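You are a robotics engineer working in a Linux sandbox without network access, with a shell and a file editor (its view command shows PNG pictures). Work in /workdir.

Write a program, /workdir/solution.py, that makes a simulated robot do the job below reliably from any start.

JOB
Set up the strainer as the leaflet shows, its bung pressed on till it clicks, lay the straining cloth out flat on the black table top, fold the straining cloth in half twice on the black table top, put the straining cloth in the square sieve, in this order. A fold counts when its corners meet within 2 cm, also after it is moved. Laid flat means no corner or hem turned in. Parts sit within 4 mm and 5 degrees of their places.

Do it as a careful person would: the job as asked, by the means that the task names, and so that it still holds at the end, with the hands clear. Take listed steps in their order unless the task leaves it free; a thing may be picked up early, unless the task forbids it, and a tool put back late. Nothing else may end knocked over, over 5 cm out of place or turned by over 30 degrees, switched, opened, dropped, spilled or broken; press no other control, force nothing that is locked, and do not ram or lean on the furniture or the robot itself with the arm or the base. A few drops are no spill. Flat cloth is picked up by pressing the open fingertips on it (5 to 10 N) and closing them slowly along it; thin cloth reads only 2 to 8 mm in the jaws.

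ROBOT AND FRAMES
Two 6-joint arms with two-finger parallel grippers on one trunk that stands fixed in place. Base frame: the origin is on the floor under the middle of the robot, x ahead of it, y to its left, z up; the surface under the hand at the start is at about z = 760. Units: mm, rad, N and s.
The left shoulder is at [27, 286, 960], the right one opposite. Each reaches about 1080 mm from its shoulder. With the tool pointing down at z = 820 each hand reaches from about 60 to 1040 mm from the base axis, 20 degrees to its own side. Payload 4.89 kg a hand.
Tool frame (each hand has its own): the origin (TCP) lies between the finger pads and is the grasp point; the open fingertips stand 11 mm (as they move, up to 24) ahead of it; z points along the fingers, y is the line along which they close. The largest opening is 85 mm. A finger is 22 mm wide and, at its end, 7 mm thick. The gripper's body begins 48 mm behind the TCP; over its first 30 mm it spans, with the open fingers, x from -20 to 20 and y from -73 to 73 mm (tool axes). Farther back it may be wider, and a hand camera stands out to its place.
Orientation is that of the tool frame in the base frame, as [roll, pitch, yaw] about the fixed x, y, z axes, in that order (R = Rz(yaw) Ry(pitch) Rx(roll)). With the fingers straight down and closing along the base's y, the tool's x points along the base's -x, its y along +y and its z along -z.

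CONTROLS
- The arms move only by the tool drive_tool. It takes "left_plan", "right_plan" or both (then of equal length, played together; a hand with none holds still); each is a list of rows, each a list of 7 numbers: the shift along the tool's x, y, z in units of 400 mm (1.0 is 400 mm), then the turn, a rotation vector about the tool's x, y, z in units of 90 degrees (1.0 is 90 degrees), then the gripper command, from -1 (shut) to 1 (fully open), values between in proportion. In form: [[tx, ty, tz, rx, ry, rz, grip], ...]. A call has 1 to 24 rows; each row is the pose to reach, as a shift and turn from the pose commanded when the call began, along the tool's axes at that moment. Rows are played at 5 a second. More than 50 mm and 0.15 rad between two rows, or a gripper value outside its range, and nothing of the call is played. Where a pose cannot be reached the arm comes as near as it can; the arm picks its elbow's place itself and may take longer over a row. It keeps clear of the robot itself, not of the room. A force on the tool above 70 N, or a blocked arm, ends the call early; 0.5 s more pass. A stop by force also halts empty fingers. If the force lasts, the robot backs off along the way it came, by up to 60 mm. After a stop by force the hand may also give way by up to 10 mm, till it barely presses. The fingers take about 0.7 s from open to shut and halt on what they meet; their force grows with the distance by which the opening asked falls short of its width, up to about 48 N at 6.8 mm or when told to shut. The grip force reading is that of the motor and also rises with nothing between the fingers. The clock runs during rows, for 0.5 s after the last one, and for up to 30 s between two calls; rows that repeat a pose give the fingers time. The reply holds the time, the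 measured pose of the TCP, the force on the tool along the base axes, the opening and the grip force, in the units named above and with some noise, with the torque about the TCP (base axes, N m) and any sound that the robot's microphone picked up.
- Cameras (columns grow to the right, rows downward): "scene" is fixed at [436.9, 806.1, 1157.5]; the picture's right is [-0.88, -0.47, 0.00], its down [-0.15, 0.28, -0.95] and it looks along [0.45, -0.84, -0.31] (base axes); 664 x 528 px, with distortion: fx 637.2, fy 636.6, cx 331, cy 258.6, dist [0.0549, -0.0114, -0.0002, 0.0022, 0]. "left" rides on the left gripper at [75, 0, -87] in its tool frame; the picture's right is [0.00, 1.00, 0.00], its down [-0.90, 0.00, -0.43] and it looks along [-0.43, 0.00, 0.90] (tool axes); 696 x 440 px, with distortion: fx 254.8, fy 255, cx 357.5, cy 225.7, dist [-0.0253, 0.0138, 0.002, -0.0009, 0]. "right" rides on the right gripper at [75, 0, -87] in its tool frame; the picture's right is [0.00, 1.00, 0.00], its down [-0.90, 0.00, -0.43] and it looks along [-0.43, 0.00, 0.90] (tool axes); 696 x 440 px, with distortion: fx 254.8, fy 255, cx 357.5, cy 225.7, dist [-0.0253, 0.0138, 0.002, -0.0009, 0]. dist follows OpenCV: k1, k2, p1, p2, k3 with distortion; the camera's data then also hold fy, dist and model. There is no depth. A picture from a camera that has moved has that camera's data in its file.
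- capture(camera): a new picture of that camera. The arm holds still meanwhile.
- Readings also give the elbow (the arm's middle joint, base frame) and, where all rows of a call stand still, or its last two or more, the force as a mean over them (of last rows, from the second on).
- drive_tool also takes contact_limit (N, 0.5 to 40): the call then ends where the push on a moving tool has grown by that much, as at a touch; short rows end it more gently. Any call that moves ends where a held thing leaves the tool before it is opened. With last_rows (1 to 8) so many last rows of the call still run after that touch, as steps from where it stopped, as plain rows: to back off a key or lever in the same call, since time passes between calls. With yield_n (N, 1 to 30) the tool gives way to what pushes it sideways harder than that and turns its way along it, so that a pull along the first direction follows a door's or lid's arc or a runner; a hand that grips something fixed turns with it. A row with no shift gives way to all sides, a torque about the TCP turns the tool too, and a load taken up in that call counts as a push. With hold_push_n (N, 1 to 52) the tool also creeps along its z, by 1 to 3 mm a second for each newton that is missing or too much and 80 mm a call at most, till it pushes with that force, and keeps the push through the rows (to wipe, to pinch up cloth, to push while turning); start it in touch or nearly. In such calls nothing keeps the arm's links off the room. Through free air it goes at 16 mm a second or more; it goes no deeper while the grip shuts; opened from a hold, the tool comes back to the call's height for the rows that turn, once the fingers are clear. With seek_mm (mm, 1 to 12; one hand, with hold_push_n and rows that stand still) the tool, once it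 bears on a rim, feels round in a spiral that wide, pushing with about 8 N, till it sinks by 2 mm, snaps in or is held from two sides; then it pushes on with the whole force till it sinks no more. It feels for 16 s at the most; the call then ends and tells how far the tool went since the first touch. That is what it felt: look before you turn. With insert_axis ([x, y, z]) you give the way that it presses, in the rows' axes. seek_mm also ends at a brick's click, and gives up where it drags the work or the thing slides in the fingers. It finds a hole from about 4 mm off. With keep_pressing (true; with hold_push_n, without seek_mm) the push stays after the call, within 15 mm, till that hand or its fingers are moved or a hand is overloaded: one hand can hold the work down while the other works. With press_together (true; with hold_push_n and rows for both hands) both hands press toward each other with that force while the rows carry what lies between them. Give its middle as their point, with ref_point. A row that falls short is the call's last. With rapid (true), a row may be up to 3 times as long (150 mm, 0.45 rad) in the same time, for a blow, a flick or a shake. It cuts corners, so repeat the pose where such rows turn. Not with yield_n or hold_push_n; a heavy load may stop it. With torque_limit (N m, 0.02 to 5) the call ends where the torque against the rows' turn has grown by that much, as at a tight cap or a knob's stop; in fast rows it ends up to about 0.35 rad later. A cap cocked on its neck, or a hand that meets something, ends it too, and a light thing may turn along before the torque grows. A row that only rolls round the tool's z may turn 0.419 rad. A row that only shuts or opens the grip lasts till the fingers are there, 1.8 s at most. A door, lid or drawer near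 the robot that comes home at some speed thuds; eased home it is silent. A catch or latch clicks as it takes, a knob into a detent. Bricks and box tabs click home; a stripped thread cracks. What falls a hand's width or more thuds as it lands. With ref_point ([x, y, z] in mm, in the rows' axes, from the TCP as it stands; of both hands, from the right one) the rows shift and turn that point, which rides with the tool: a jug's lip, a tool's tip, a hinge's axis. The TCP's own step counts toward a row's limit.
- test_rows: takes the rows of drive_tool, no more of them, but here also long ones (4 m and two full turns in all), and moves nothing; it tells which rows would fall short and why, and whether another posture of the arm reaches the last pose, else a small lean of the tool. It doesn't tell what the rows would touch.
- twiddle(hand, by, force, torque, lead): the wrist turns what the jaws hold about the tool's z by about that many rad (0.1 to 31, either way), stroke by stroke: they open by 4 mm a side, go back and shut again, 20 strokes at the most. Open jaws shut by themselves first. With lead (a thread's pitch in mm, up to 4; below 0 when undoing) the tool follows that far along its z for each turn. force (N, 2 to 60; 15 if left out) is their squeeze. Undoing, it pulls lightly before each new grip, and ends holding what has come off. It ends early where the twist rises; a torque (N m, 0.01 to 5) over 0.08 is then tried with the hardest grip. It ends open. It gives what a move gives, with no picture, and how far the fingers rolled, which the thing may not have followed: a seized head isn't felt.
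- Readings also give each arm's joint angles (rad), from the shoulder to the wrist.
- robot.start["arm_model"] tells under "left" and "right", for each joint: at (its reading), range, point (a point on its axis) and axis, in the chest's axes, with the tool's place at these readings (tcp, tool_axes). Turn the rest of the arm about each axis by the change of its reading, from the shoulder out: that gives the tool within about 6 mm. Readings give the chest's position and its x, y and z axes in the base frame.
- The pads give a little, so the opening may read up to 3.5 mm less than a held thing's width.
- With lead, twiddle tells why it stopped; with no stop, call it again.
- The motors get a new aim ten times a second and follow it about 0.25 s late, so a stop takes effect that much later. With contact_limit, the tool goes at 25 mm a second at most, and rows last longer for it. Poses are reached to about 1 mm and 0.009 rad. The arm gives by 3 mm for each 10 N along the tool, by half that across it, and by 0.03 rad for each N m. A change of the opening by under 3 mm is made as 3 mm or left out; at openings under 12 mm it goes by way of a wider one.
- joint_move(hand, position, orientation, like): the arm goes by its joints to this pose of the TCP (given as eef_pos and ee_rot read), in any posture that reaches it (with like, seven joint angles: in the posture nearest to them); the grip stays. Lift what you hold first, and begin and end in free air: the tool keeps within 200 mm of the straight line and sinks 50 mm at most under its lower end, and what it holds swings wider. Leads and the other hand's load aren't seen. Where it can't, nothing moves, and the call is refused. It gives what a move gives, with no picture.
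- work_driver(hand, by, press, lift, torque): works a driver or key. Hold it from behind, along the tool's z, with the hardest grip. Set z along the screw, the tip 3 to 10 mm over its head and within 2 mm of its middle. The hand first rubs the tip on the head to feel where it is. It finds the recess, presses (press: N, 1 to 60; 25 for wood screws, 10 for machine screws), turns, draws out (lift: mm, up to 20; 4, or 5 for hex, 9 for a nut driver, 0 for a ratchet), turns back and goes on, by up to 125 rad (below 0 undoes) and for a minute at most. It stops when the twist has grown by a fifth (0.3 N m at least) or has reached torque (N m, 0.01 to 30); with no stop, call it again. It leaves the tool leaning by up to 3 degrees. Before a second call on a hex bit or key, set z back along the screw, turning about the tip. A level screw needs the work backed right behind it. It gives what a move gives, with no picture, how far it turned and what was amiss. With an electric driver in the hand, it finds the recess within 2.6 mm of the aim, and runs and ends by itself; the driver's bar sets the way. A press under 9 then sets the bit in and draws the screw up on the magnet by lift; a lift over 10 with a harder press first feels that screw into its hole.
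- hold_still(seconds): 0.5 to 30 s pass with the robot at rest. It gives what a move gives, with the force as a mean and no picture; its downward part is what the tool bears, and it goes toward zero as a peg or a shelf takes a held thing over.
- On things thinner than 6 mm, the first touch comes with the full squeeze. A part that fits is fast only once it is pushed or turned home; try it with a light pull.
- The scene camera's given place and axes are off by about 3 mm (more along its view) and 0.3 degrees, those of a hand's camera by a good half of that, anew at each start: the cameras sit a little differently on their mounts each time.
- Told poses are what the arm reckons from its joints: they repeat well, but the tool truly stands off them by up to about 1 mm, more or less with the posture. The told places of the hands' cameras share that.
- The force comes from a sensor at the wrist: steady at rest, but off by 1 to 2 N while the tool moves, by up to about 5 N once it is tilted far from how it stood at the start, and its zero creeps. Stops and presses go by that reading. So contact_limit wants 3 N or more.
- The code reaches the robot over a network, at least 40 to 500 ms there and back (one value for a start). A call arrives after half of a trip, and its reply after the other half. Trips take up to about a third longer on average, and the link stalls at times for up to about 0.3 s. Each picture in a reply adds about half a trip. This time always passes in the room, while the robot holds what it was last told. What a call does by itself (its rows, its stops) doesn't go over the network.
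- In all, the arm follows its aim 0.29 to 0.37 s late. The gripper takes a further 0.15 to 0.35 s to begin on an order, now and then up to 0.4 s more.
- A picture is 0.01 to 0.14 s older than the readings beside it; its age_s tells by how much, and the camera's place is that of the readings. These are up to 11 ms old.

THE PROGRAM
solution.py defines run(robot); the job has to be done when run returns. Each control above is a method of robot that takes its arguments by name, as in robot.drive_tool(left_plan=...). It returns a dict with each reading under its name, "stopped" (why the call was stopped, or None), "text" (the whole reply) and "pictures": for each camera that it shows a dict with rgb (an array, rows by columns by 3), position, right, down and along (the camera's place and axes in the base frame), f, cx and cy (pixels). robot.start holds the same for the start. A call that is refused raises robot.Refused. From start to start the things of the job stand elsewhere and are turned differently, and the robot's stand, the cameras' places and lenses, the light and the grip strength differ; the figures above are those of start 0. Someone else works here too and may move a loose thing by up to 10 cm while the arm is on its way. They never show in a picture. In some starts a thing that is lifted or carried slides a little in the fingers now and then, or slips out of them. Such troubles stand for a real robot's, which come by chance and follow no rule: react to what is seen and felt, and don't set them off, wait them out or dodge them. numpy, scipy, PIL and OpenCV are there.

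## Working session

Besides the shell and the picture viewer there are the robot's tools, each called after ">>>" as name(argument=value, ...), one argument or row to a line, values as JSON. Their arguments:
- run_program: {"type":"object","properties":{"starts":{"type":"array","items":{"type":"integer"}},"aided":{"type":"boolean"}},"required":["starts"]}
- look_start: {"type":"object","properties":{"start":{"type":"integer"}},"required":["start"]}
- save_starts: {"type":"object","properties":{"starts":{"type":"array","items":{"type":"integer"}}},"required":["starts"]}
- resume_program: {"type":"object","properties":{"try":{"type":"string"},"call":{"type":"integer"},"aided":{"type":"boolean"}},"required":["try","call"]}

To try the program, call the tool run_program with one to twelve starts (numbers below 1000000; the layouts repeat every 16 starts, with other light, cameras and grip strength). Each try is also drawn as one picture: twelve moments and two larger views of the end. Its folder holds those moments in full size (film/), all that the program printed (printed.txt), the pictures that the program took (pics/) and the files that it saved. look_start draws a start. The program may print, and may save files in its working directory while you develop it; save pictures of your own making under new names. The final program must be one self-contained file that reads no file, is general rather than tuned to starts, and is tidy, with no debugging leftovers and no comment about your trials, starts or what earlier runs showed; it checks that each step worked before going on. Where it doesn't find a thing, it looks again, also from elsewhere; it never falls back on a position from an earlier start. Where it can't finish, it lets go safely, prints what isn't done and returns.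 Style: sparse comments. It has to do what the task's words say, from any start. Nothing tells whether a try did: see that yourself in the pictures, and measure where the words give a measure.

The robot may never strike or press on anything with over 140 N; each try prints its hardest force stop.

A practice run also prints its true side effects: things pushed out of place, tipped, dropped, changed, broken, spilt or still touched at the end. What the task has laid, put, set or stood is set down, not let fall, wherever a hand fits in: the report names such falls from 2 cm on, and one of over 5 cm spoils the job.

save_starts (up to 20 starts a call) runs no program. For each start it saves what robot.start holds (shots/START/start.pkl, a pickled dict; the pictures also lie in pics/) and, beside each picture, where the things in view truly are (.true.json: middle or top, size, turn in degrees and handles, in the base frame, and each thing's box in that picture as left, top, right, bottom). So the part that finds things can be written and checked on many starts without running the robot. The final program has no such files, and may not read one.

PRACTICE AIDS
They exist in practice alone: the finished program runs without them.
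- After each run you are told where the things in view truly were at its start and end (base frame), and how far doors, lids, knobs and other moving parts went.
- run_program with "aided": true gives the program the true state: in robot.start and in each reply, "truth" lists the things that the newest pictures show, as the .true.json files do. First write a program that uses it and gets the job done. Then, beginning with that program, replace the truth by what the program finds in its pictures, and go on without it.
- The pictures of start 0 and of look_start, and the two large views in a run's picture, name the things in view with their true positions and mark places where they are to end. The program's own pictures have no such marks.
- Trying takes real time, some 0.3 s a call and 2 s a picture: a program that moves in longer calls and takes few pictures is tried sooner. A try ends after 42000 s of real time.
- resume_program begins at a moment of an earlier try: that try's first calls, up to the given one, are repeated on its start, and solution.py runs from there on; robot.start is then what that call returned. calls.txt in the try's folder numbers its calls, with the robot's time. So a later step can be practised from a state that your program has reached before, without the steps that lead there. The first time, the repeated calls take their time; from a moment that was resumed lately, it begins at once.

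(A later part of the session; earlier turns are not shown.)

```bash
cd /workdir && ls dev runs | head -150 && wc -l dev/*.py
```

```text
dev:
a_head.py
b_view.py
base0.py
c_parts.py
cam0.py
d_table.py
e_arms.py
exp1.py
f_strainer.py
free.py
m1.py
m2.py
m3.py
m4.py
mk.sh
mont.py
old_exp0.py
py
t.py
v1.py
v2.py
v3.py
z_dev.py

runs:
002_start0
003_start1
004_start1
005_start1
006_start1
007_start1
008_start16
008_start18
008_start19
008_start21
008_start23
008_start24
008_start26
008_start31
009_start0
009_start1
010_start0
010_start1
011_start1
011_start17
011_start33
011_start49
011_start65
011_start81
012_start17
013_start17
014_start17
015_start17
016_start17
017_start17
018_start17
019_start17
020_start17
021_start17
022_start17
023_start17
024_start17
025_start17
026_start17
027_start17
028_start17
029_start17
030_start17
031_start0
031_start14
031_start15
031_start2
031_start3
031_start8
032_start0
032_start14
032_start15
032_start2
032_start5
032_start8
    90 dev/a_head.py
   193 dev/b_view.py
    81 dev/base0.py
   283 dev/c_parts.py
    36 dev/cam0.py
   118 dev/d_table.py
   186 dev/e_arms.py
   154 dev/exp1.py
   719 dev/f_strainer.py
    21 dev/free.py
     4 dev/m1.py
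    13 dev/m2.py
    24 dev/m3.py
    45 dev/m4.py
    15 dev/mont.py
    53 dev/old_exp0.py
    57 dev/t.py
     1 dev/v1.py
     1 dev/v2.py
     1 dev/v3.py
    62 dev/z_dev.py
  2157 total
```

```bash
cd /workdir/dev && cat a_head.py b_view.py c_parts.py
```

```text
"""Sets up the strainer, then spreads the straining cloth, folds it twice and puts it in the sieve."""
import cv2
import numpy as np
from scipy import ndimage
from scipy.optimize import least_squares
from scipy.spatial.transform import Rotation

TABLE, TABLE_DEPTH = 760.0, 800.0
HANDS = ("left", "right")
OTHER = {"left": "right", "right": "left"}
UP = np.array([0.0, 0.0, 1.0])
CAMERA_AT = np.array([75.0, 0.0, -87.0])
CAMERA_AXES = np.array([[0.0, 1.0, 0.0], [-0.9026, 0.0, -0.4305], [-0.4305, 0.0, 0.9026]])

PAN_SIDE, PAN_HEIGHT = 221.0, 60.0
NOTCHES, NOTCH_WIDTH, NOTCH_FLOOR = (-70.0, 0.0, 70.0), 13.4, 38.0
NIPPLE_TOP = 19.0
BAR_LENGTH, BAR_WIDTH, BAR_HEIGHT, HEAD_LENGTH, HEAD_WIDTH = 241.0, 11.0, 10.5, 8.0, 20.0
SIEVE_SIDE, SIEVE_HEIGHT, SIEVE_WALL, SIEVE_BITE = 208.0, 36.0, 4.0, 20.0
CLOTH_SIDE, CLOTH_HEAP = 312.0, 75.0
BUNG_SIZE, BUNG_SEAT = 24.0, 18.5
BOARD_HEIGHT, RAIL_HEIGHT = 8.0, 16.0
BAR_ON_RAILS = TABLE + RAIL_HEIGHT + BAR_HEIGHT / 2


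class GiveUp(Exception):
    """The job can't go on."""


class Mishap(Exception):
    """A step went wrong; it may be tried again after a new look."""


class PanMoved(Mishap):
    pass


# ---------------------------------------------------------------- geometry

def wrap(a, period=2 * np.pi):
    return (a + period / 2) % period - period / 2


def unit(v):
    return np.asarray(v, float) / max(np.linalg.norm(v), 1e-9)


def norm(v):
    return float(np.linalg.norm(v))


def bearing(v):
    return float(np.arctan2(v[1], v[0]))


def toward(a):
    return np.array([np.cos(a), np.sin(a), 0.0])


def at(xy, z):
    return np.array([xy[0], xy[1], z], float)


def turn(rotvec):
    return Rotation.from_rotvec(rotvec).as_matrix()


def down(heading=0.0, lean=0.0, roll=0.0):
    """Fingers down with the camera behind them as seen along the heading.

    lean points the fingers along the heading, roll points them to its left."""
    return turn(UP * heading) @ turn([roll, 0, 0]) @ turn([0, -lean, 0]) @ np.diag([-1.0, 1.0, -1.0])


def heading_of(R):
    return bearing(R[:, 1]) - np.pi / 2


def tip_length(opening):
    return float(np.interp(opening, [0, 20, 40, 60, 85], [24.2, 24.2, 22.7, 19.0, 11.0]))


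def square(centre, yaw, side, other=None):
    half = np.array([[1, 1], [-1, 1], [-1, -1], [1, -1]]) * [side / 2, (other or side) / 2]
    return np.asarray(centre, float)[:2] + half @ turn(UP * yaw)[:2, :2].T


def box_corners(x, y, z):
    return np.array([[a, b, c] for a in x for b in y for c in z], float)


# ---------------------------------------------------------------- pictures

class View:
    """A picture, its camera, and the pixels that the gripper doesn't hide."""

    def __init__(self, pic, opening=None, mount=None):
        self.rgb = np.ascontiguousarray(pic["rgb"])
        u, _, vt = np.linalg.svd(np.array([pic["right"], pic["down"], pic["along"]], float))
        self.told = np.array(pic["position"], float), u @ vt
        self.K = np.array([[pic["f"], 0, pic["cx"]], [0, pic.get("fy", pic["f"]), pic["cy"]], [0, 0, 1.0]])
        self.dist = np.array(pic.get("dist", np.zeros(5)), float)
        self.remount(np.zeros(6) if mount is None else mount)
        self.clear = np.full(self.rgb.shape[:2], 255, np.uint8)
        self.clear[:3] = self.clear[-3:] = self.clear[:, :3] = self.clear[:, -3:] = 0
        if opening is not None:
            self.tool = self.told[1].T @ CAMERA_AXES
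            self.tcp = self.told[0] - self.tool @ CAMERA_AT
            self.hide_gripper(opening)
        self.colour = self.balanced()
        self.grey = self.colour.mean(2)

    def remount(self, mount):
        """Applies the camera's mounting error: a shift and a turn in its own axes."""
        pos, axes = self.told
        self.pos, self.axes = pos + mount[:3] @ axes, turn(mount[3:]) @ axes

    def hide(self, points, margin=9):
        hull = cv2.convexHull(np.clip(self.project(points), -2000, 2000).astype(np.int32))
        cv2.fillConvexPoly(self.clear, hull, 0)
        cv2.polylines(self.clear, [hull], True, 0, 2 * margin)

    def hide_gripper(self, opening):
        w, tip = opening / 2, tip_length(opening)
        for s in (-1, 1):
            pad = box_corners((-11, 11), (s * w, s * (w + 8)), (tip, tip - 38))
            back = box_corners((-13, 13), (s * (w + 2), s * (w + 18)), (tip - 22, tip - 48))
            joint = box_corners((-18, 18), (s * (w + 2), s * (w + 34)), (tip - 44, tip - 52))
            root = box_corners((-18, 18), (s * 10, s * 68), (-78,))
            for part in (pad, back, np.vstack([joint, root])):
                self.hide(self.tcp + part @ self.tool.T)
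        self.hide(self.tcp + box_corners((-30, 25), (-30, 30), (-66, -90)) @ self.tool.T)
        if opening < 30:
            self.hide(self.tcp + box_corners((-18, 18), (-20, 20), (-26, -60)) @ self.tool.T)

    def balanced(self):
        """The picture with the table's grey made neutral."""
        img = self.rgb.astype(np.float32)
        px = cv2.blur(img, (5, 5))[::4, ::4][self.clear[::4, ::4] > 0] + 1
        ratio = np.log(px / px.mean(1, keepdims=True))
        level = px.mean(1)
        plain = (np.ptp(ratio, axis=1) < 0.45) & (level > 25) & (level < np.percentile(level, 70))
        cast = np.median(ratio[plain], axis=0) if plain.sum() > 50 else np.zeros(3)
        return img * np.exp(-cast).astype(np.float32)

    def project(self, points):
        c = (np.asarray(points, float) - self.pos) @ self.axes.T
        depth = np.maximum(c[..., 2], 1e-3)
        x, y = np.clip(c[..., 0] / depth, -4, 4), np.clip(c[..., 1] / depth, -4, 4)
        k1, k2, p1, p2, k3 = self.dist
        r2 = np.minimum(x * x + y * y, 3.2)
        gain = 1 + r2 * (k1 + r2 * (k2 + r2 * k3))
        u = x * gain + 2 * p1 * x * y + p2 * (r2 + 2 * x * x)
        v = y * gain + p1 * (r2 + 2 * y * y) + 2 * p2 * x * y
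        return np.stack([self.K[0, 0] * u + self.K[0, 2], self.K[1, 1] * v + self.K[1, 2]], -1)

    def rays(self, px):
        px = np.asarray(px, float)
        flat = cv2.undistortPoints(px.reshape(-1, 1, 2), self.K, self.dist).reshape(-1, 2)
        d = np.c_[flat, np.ones(len(flat))] @ self.axes
        return (d / np.linalg.norm(d, axis=1, keepdims=True)).reshape(*px.shape[:-1], 3)

    def on_plane(self, px, z):
        d = self.rays(px)
        return self.pos + d * ((z - self.pos[2]) / np.minimum(d[..., 2:], -1e-3))

    def pick(self, image, px):
        px = np.asarray(px, np.float32)
        flat = px if px.ndim == 3 else px.reshape(1, -1, 2)
        out = cv2.remap(image, flat[..., 0], flat[..., 1], cv2.INTER_LINEAR)
        return out if px.ndim == 3 else out[0]

    def sample(self, image, points):
        return self.pick(image, self.project(points))

    def sees(self, points):
        return self.sample(self.clear, points) > 250

    def tint(self, channel):
        """How far one colour stands above the other two, as a share of the brightness."""
        img = cv2.GaussianBlur(self.colour, (0, 0), 0.7)
        return (img[..., channel] - np.delete(img, channel, 2).max(2)) / (img.max(2) + 15)


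class Grid:
    """A raster over the table: rows run along x, columns along y."""

    def __init__(self, low, high, step):
        self.low, self.step = np.array(low[:2], float), step
        self.shape = tuple(int(n) for n in np.ceil((np.array(high[:2]) - self.low) / step))
        self.xy = self.low + step * np.stack(np.indices(self.shape), -1)

    def plane(self, z):
        return np.dstack([self.xy, np.full(self.shape, z)])

    def cell(self, xy):
        return (np.asarray(xy, float)[..., :2] - self.low) / self.step

    def place(self, cell):
        return self.low + self.step * np.asarray(cell, float)

    def value(self, image, xy, outside=0):
        cells = np.moveaxis(np.atleast_2d(self.cell(xy)), -1, 0)
        return ndimage.map_coordinates(image, cells, order=0, cval=outside)

    def polygon(self, corners):
        mask = np.zeros(self.shape, np.uint8)
        cv2.fillPoly(mask, [np.round(self.cell(corners)[:, ::-1] * 16).astype(np.int32)], 1, shift=4)
        return mask > 0


def blobs(mask, least):
    """The mask's connected parts of at least so many pixels, the largest first."""
    count, labels, stats, _ = cv2.connectedComponentsWithStats(mask.astype(np.uint8))
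    order = sorted(range(1, count), key=lambda i: -stats[i, cv2.CC_STAT_AREA])
    return [labels == i for i in order if stats[i, cv2.CC_STAT_AREA] >= least]


def disc(radius):
    return cv2.getStructuringElement(cv2.MORPH_ELLIPSE, (2 * int(radius) + 1,) * 2)


def morph(mask, how, radius):
    return cv2.morphologyEx(mask.astype(np.uint8), how, disc(radius)) > 0


def find_edges(view, image, points, outward, reach):
    """For outline points: where the image falls off most steeply going outward, within reach pixels."""
    px = view.project(points)
    normal = view.project(points + outward) - px
    along = view.project(points + np.cross(UP, outward)) - px
    along /= np.linalg.norm(along, axis=1, keepdims=True) + 1e-9
    normal -= along * (normal * along).sum(1, keepdims=True)
    normal /= np.linalg.norm(normal, axis=1, keepdims=True) + 1e-9
    steps = np.arange(-reach - 1, reach + 1.01, 0.25)
    line = px[:, None] + steps[:, None] * normal[:, None]
    profile = sum(view.pick(image, line + k * along[:, None]) for k in (-1.5, -0.5, 0.5, 1.5)) / 4
    fall = -ndimage.gaussian_filter1d(profile, 2.5, axis=1, order=1, mode="nearest") * 4
    best = 4 + np.argmax(fall[:, 4:-4] * (1 - 0.4 * (steps[4:-4] / reach) ** 2), axis=1)
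    rows = np.arange(len(px))
    for _ in range(3):
        best = np.clip(best + np.argmax([fall[rows, best + k] for k in (-1, 0, 1)], axis=0) - 1, 1, len(steps) - 2)
    a, b, c = (fall[rows, best + k] for k in (-1, 0, 1))
    offset = steps[best] + 0.25 * np.clip(0.5 * (a - c) / np.minimum(a - 2 * b + c, -1e-9), -1, 1)
    seen = view.pick(view.clear, line).min(1) > 250
    return px + offset[:, None] * normal, normal, np.where(seen, b, np.nan)


def fit_outline(views, images, outline, start, spread, least, reaches, mount=None):
    """Fits outline(pose, view) -> (points, outward) to the pictures; with mount, the camera's place too.

    Returns the pose, the mount, and the share of the visible outline that lies on an edge."""
    n = len(start)
    # The last unknown is the number of pixels by which blur widens the outline.
    prior = np.r_[start, [] if mount is None else np.zeros(6), 0.0]
    spread = np.r_[spread, [] if mount is None else [2.5, 2.5, 4.0, 0.004, 0.004, 0.004], 0.4]
    x, share = np.r_[start, [] if mount is None else mount, 0.0], 0.0

    def misses(x):
        out = []
        for view, (px, normal, use) in zip(views, found):
            if mount is not None:
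                view.remount(x[n:-1])
            out.append(((view.project(outline(x[:n], view)[0][use]) - px[use]) * normal[use]).sum(1))
        return np.concatenate(out) + x[-1]

    def cost(x):
        r = misses(x) / scale
        return np.r_[0.5 * np.sign(r) * np.sqrt(np.log1p(r * r)), (x - prior) / spread]

    for reach in reaches:
        found, visible = [], 0
        for view, image in zip(views, images):
            px, normal, strength = find_edges(view, image, *outline(x[:n], view), reach)
            found.append((px, normal, np.nan_to_num(strength) > least))
            visible += np.isfinite(strength).sum()
        if sum(use.sum() for _, _, use in found) < 15:
            return x[:n], x[n:-1], 0.0
        scale = max(0.3, reach / 6)
        x = least_squares(cost, x, x_scale=spread, max_nfev=25).x
        share = (np.abs(misses(x)) < 1.0).sum() / visible
    _S["grow"] = x[-1]
    return x[:n], x[n:-1], share

# ---------------------------------------------------------------- the parts in pictures

def square_outline(side, along):
    """Points on the four sides of a square about the origin, and their outward directions."""
    sides = [toward(k * np.pi / 2) for k in range(4)]
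    points = [d * side / 2 + np.outer(along, np.cross(UP, d)) for d in sides]
    return np.vstack(points), np.repeat(sides, len(along), axis=0)


def pan_outline(pose, view=None):
    """pose: x, y, yaw. The bars run along the pan's x."""
    along = np.r_[-104:-80:4, -59:-10:4, 11:60:4, 84:105:4]
    points, outward = square_outline(PAN_SIDE, along)
    R = turn(UP * pose[2])
    return at(pose, TABLE + PAN_HEIGHT) + points @ R.T, outward @ R.T


def sieve_frame(pose):
    return turn([pose[4], pose[5], 0]) @ turn(UP * pose[3])


def sieve_outline(pose, view=None):
    """pose: the middle of the rim, yaw, two tilts."""
    points, outward = square_outline(SIEVE_SIDE, np.arange(-88, 89, 5.5))
    R = sieve_frame(pose)
    points, outward = pose[:3] + points @ R.T, outward @ R.T
    if view is not None:
        points -= np.outer(((view.pos - points) * outward).sum(1) > 0, R[:, 2] * SIEVE_HEIGHT)
    return points, outward


def search_pan(views):
    """The pan's place and its yaw up to a quarter turn: a square of edges at the height of its rim."""
    grid = Grid((200, -500), (1200, 800), 2.0)
    plane = grid.plane(TABLE + PAN_HEIGHT)
    slopes, foreign = [], np.zeros(grid.shape, np.float32)
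    for view in views:
        flat, seen = np.log(view.sample(view.grey, plane) + 20), view.sees(plane)
        seen = morph(seen, cv2.MORPH_ERODE, 2)
        slopes.append([cv2.Sobel(flat, cv2.CV_32F, *d, ksize=3) * seen / 8 for d in ((0, 1), (1, 0))] + [seen])
        coloured = np.maximum(view.tint(1), view.tint(2)) > 0.12
        foreign = np.maximum(foreign, view.sample(coloured.astype(np.float32), plane) * seen)
    weight = np.maximum(sum(s[2].astype(np.float32) for s in slopes), 1.5)
    plain = cv2.blur(foreign, (90, 90)) < 0.04
    half, size = PAN_SIDE / 2 / grid.step, 171
    best = (0.0, None)
    for yaw in np.radians(np.arange(0, 90, 2.0)):
        sides = []
        for k in range(4):
            d = toward(yaw + k * np.pi / 2)[:2]
            fall = sum(np.clip(-(gx * d[0] + gy * d[1]), 0, 0.08) for gx, gy, _ in slopes) / weight
            ends = size // 2 + half * (d + np.outer([-0.95, 0.95], [-d[1], d[0]]))
            kernel = np.zeros((size, size), np.float32)
            cv2.line(kernel, *(tuple(int(round(16 * c)) for c in e[::-1]) for e in ends), 1.0, 1, shift=4)
            sides.append(cv2.filter2D(cv2.dilate(fall.astype(np.float32), disc(1)), -1, kernel / kernel.sum()))
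        score = (np.mean(sides, 0) + np.min(sides, 0)) * plain
        cell = np.unravel_index(np.argmax(score), grid.shape)
        if score[cell] > best[0]:
            best = score[cell], np.r_[grid.place(cell), yaw]
    return best[1] if best[0] > 0.06 else None


def notch_evidence(views, pose):
    """How much more the rim is broken at the notches' places on the pan's x walls than on its y walls."""
    score = np.zeros(2)
    offsets = np.arange(-14, 14.1, 1.0)
    for view in views:
        for k in range(4):
            d = toward(pose[2] + k * np.pi / 2)
            for notch in NOTCHES:
                rim = at(pose, TABLE + PAN_HEIGHT) + d * (PAN_SIDE / 2 - 1.5)
                rim = rim + np.outer(notch + offsets, np.cross(UP, d))
                if view.sees(rim).all():
                    level = np.log(view.sample(view.grey, rim) + 10)
                    gap = level[np.abs(offsets) < 5].mean()
                    score[k % 2] += np.clip(min(level[:5].mean(), level[-5:].mean()) - gap, -0.3, 0.3)
    return score[0] - score[1]


def bar_frame(pose):
    return turn(UP * pose[3]) @ turn([0, pose[4], 0])


def bar_outline(pose, view):
    """pose: the middle, yaw, pitch."""
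    half = BAR_LENGTH / 2
    points, outward = [], []
    for s in (-1, 1):
        edge = [([x, s * BAR_WIDTH / 2], [0, s]) for x in np.arange(-102, 103, 4.0)]
        edge += [([s * half, y], [s, 0]) for y in np.arange(-7, 7.1, 1.4)]
        edge += [([e * (half - x), s * HEAD_WIDTH / 2], [0, s]) for x in (3, 4, 5) for e in (-1, 1)]
        points += [[*p, BAR_HEIGHT / 2] for p, _ in edge]
        outward += [[*d, 0] for _, d in edge]
    R = bar_frame(pose)
    points, outward = pose[:3] + np.array(points) @ R.T, np.array(outward) @ R.T
    points -= np.outer(((view.pos - points) * outward).sum(1) > 0, R[:, 2] * BAR_HEIGHT)
    return points, outward


def whiteness(view):
    return view.colour.min(2)


def greenness(view):
    return view.colour @ np.float32([-0.5, 1, -0.5])


def bar_clarity(view, pose):
    """How white a streak is, and how far it stands out from what lies beside it and beyond its ends."""
    level, frame = np.log(whiteness(view) + 20), bar_frame(pose)

    def lightest(xs, ys):
        points = pose[:3] + box_corners(xs, ys, (0,)) @ frame.T
        return np.where(view.sees(points), view.sample(level, points), 0).reshape(len(xs), -1).max(1)

    xs = np.arange(-110, 111, 10.0)
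    shaft, beside = lightest(xs, (-3, 0, 3)), lightest(xs, (-17, 17))
    if (shaft > 0).sum() < 10:
        return 0.0
    own = np.median(shaft[shaft > 0])
    stands_out = min(np.percentile((shaft - beside)[shaft > 0], 25), own - lightest((-142, 142), (-3, 0, 3)).max())
    return stands_out + min(own - np.percentile(level[view.clear > 0], 99), 0)


def search_bars(view, z, low=(200, -750), high=(1150, 750)):
    """Places and yaws of bar-sized white streaks."""
    grid = Grid(low, high, 2.0)
    plane = grid.plane(z)
    seen = view.sees(plane)
    level = cv2.GaussianBlur(np.log(view.sample(whiteness(view), plane) + 20), (0, 0), 1.0)

    def shifted(image, d):
        M = np.float32([[1, 0, -d[1] / grid.step], [0, 1, -d[0] / grid.step]])
        return cv2.warpAffine(image, M, image.shape[::-1], borderMode=cv2.BORDER_REPLICATE)

    seen = seen & (view.sample(np.maximum(view.tint(1), view.tint(2)), plane) < 0.07)
    best, yaws = np.zeros(grid.shape, np.float32), np.zeros(grid.shape)
    for yaw in np.radians(np.arange(0, 180, 2.0)):
        d, n = toward(yaw)[:2], toward(yaw + np.pi / 2)[:2]
        ridge = np.clip(level - np.maximum(shifted(level, n * 15), shifted(level, -n * 15)), 0, 0.4) * seen
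        kernel = np.zeros((121, 121), np.float32)
        ends = 60 + np.outer([-1, 1], d) * (BAR_LENGTH / 2 - 2) / grid.step
        cv2.line(kernel, *(tuple(int(round(16 * c)) for c in e[::-1]) for e in ends), 1.0, 1, shift=4)
        score = cv2.filter2D(ridge.astype(np.float32), -1, kernel / kernel.sum())
        beyond = np.maximum(*(shifted(ridge.astype(np.float32), s * d * (BAR_LENGTH / 2 + 22)) for s in (-1, 1)))
        score -= 0.8 * beyond
        yaws[score > best] = yaw
        best = np.maximum(best, score)
    found = []
    while best.max() > 0.2 and len(found) < 8:
        cell = np.unravel_index(np.argmax(best), grid.shape)
        found.append(np.r_[grid.place(cell), z, yaws[cell], 0.0])
        best[grid.polygon(square(found[-1], yaws[cell], 2 * BAR_LENGTH, 36))] = 0
    return [bar for bar in found if bar_clarity(view, bar) > -0.05]


def streak_ends(view, pose):
    """The rays to the two ends of the white streak through pose."""
    level, frame, xs = np.log(whiteness(view) + 20), bar_frame(pose), np.arange(0, 230, 1.5)
    lines = [pose[:3] + box_corners(s * xs, (-4, 0, 4), (0,)) @ frame.T for s in (-1, 1)]
    levels = [view.sample(level, line).reshape(-1, 3).max(1) for line in lines]
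    own = np.median([along[xs < 70] for along in levels])
    ends = [line[1 + 3 * np.argmax(np.cumsum(np.clip(along - own + 0.17, -0.17, 0.1)))] for line, along in zip(lines, levels)]
    return view.rays(view.project(ends))


def bar_from_ends(views, poses):
    """Where a bar is, at whatever height and slope, from its streaks in several pictures."""
    rays = [streak_ends(v, np.r_[p[:3], poses[0][3] + wrap(p[3] - poses[0][3], np.pi), 0]) for v, p in zip(views, poses)]
    ends = []
    for k in range(2):
        across = [np.eye(3) - np.outer(r[k], r[k]) for r in rays]
        ends.append(np.linalg.lstsq(sum(across), sum(A @ v.pos for A, v in zip(across, views)), rcond=None)[0])
    axis = unit(ends[1] - ends[0])
    return np.r_[np.mean(ends, 0) - UP * BAR_HEIGHT / 2, bearing(axis), -np.arcsin(axis[2])]


def common_mask(views, masks, grid, z, least=2):
    """Where on the plane z every picture that sees the place shows the mask."""
    plane = grid.plane(z)
    seen = np.array([v.sees(plane) for v in views])
    hit = np.array([v.sample(m.astype(np.uint8) * 255, plane) > 127 for v, m in zip(views, masks)])
    return (hit | ~seen).all(0) & (seen.sum(0) >= min(least, len(views)))


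def search_bung(views, grid):
    masks = [morph(v.tint(0) > 0.33, cv2.MORPH_DILATE, 2) for v in views]
    for least in (2, 1):
        for z in (TABLE + 14, TABLE + 40, TABLE + 70):
            found = blobs(common_mask(views, masks, grid, z, least), 330 / grid.step ** 2)
            found = [b for b in found if b.sum() < 3000 / grid.step ** 2]
            if found:
                return at(grid.xy[found[0]].mean(0), z)
    return None


def red_blob(view, near):
    """The whole outline, in pixels, of the bung-sized red thing nearest to a place."""
    size = view.K[0, 0] * BUNG_SIZE / ((near - view.pos) @ view.axes[2])
    best = None
    for blob in blobs(view.tint(0) > 0.3, 0.4 * size ** 2):
        px = np.argwhere(blob)[:, ::-1]
        off = norm(px.mean(0) - view.project(near)) / size
        if off < 5.5 and view.clear[blob].min() > 0 and (best is None or off < best[0]):
            best = off, cv2.convexHull(px.astype(np.float32))[:, 0]
    return None if best is None else best[1]


def fit_bung(views, near):
    """The bung's middle and axis from its outlines; the axis points to its closed end."""
    outlines = [red_blob(v, near) for v in views]
    if any(o is None for o in outlines):
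        return None
    angles = np.linspace(0, 2 * np.pi, 36, endpoint=False)
    fan = np.c_[np.cos(angles), np.sin(angles)]

    def misses(centre, axis, grow):
        a = unit(np.cross(axis, [0.3, 0.5, 0.81]))
        ring = fan @ [a, np.cross(axis, a)] * BUNG_SIZE / 2
        ends = [ring + axis * h for h in (-BUNG_SIZE / 2, BUNG_SIZE / 2 - 2)] + [0.85 * ring + axis * BUNG_SIZE / 2]
        hull = centre + np.vstack(ends)
        return np.concatenate([(v.project(hull) @ fan.T).max(0) + grow - (o @ fan.T).max(0)
                               for v, o in zip(views, outlines)])

    guess = views[-1].on_plane(outlines[-1].mean(0), near[2])
    fits = [least_squares(lambda x: np.r_[misses(x[:3], UP, x[3]), x[3]], np.r_[guess, 0], loss="soft_l1")]
    for yaw in np.arange(4) * np.pi / 4:
        fits.append(least_squares(lambda x: np.r_[misses(x[:3], toward(x[4]), x[3]), x[3]],
                                  np.r_[guess, 0, yaw], loss="soft_l1"))
    x = min(fits, key=lambda f: f.cost * (1 if len(f.x) == 4 else 1.5)).x
    return x[:3], UP.copy() if len(x) == 4 else toward(x[4])


def shows_hole(view, centre, axis):
    """Whether the bung's end along axis is its open one."""
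    a = unit(np.cross(axis, [0.3, 0.5, 0.81]))
    angles = np.linspace(0, 2 * np.pi, 16, endpoint=False)
    ring = np.c_[np.cos(angles), np.sin(angles)] @ [a, np.cross(axis, a)]
    face = centre + axis * BUNG_SIZE / 2
    inner, outer = (np.mean(view.sample(view.colour[..., 0].copy(), face + ring * r)) for r in (3.0, 8.5))
    return inner < 0.8 * outer


def search_sieve(views, grid):
    masks = [morph(v.tint(1) > 0.09, cv2.MORPH_CLOSE, 4) for v in views]
    for z in (TABLE + 30, TABLE + 70):
        for blob in blobs(common_mask(views, masks, grid, z, 1), 22000 / grid.step ** 2):
            (x, y), size, angle = cv2.minAreaRect(grid.xy[blob].astype(np.float32))
            if 150 < min(size) and max(size) < 290:
                return np.array([x, y, z + 12, np.radians(angle), 0, 0])
    return None


def cloth_mask(view, zone):
    """The pixels of light, sharply outlined stuff within zone; gleams on the table have soft outlines."""
    zone = zone & (view.clear > 0)
    level = np.log(cv2.GaussianBlur(view.grey, (0, 0), 0.8) + 10)
    smooth = cv2.GaussianBlur(view.colour, (0, 0), 2.0)
    warmth = (smooth[..., :2].mean(2) - smooth[..., 2]) / (smooth.mean(2) + 10)
    coloured = np.max([view.tint(0) - 0.12, view.tint(1), view.tint(2)], axis=0) > 0.1
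    zone &= ~morph(coloured, cv2.MORPH_DILATE, 2)
    if zone.sum() < 500:
        return np.zeros_like(zone)
    dark = zone & (level <= np.percentile(level[zone], 30))
    score = level - np.median(level[dark]) + 7 * np.clip(warmth - np.median(warmth[dark]), -0.1, 0.1)
    score = ndimage.median_filter(score, 3)
    slope = np.hypot(cv2.Sobel(level, cv2.CV_32F, 1, 0), cv2.Sobel(level, cv2.CV_32F, 0, 1)) / 8
    top = np.percentile(score[zone], 99)
    seeds = np.zeros(zone.shape, np.int32)
    seeds[~zone | morph(score < 0.3 * top, cv2.MORPH_ERODE, 1)] = 1
    seeds[morph(zone & (score > 0.68 * top), cv2.MORPH_ERODE, 1)] = 2
    relief = np.clip(level * 80 - 250, 0, 255).astype(np.uint8)
    mask = cv2.watershed(cv2.merge([relief] * 3), seeds) != 1
    mask &= zone
    keep = np.zeros_like(mask)
    sharp = cv2.dilate(slope, disc(2))
    for blob in blobs(ndimage.binary_fill_holes(mask), 150):
        rim = blob & ~morph(blob, cv2.MORPH_ERODE, 1) & morph(zone, cv2.MORPH_ERODE, 3)
        if rim.sum() > 20 and np.median(sharp[rim]) > 0.08:
            keep |= blob
    return keep
```

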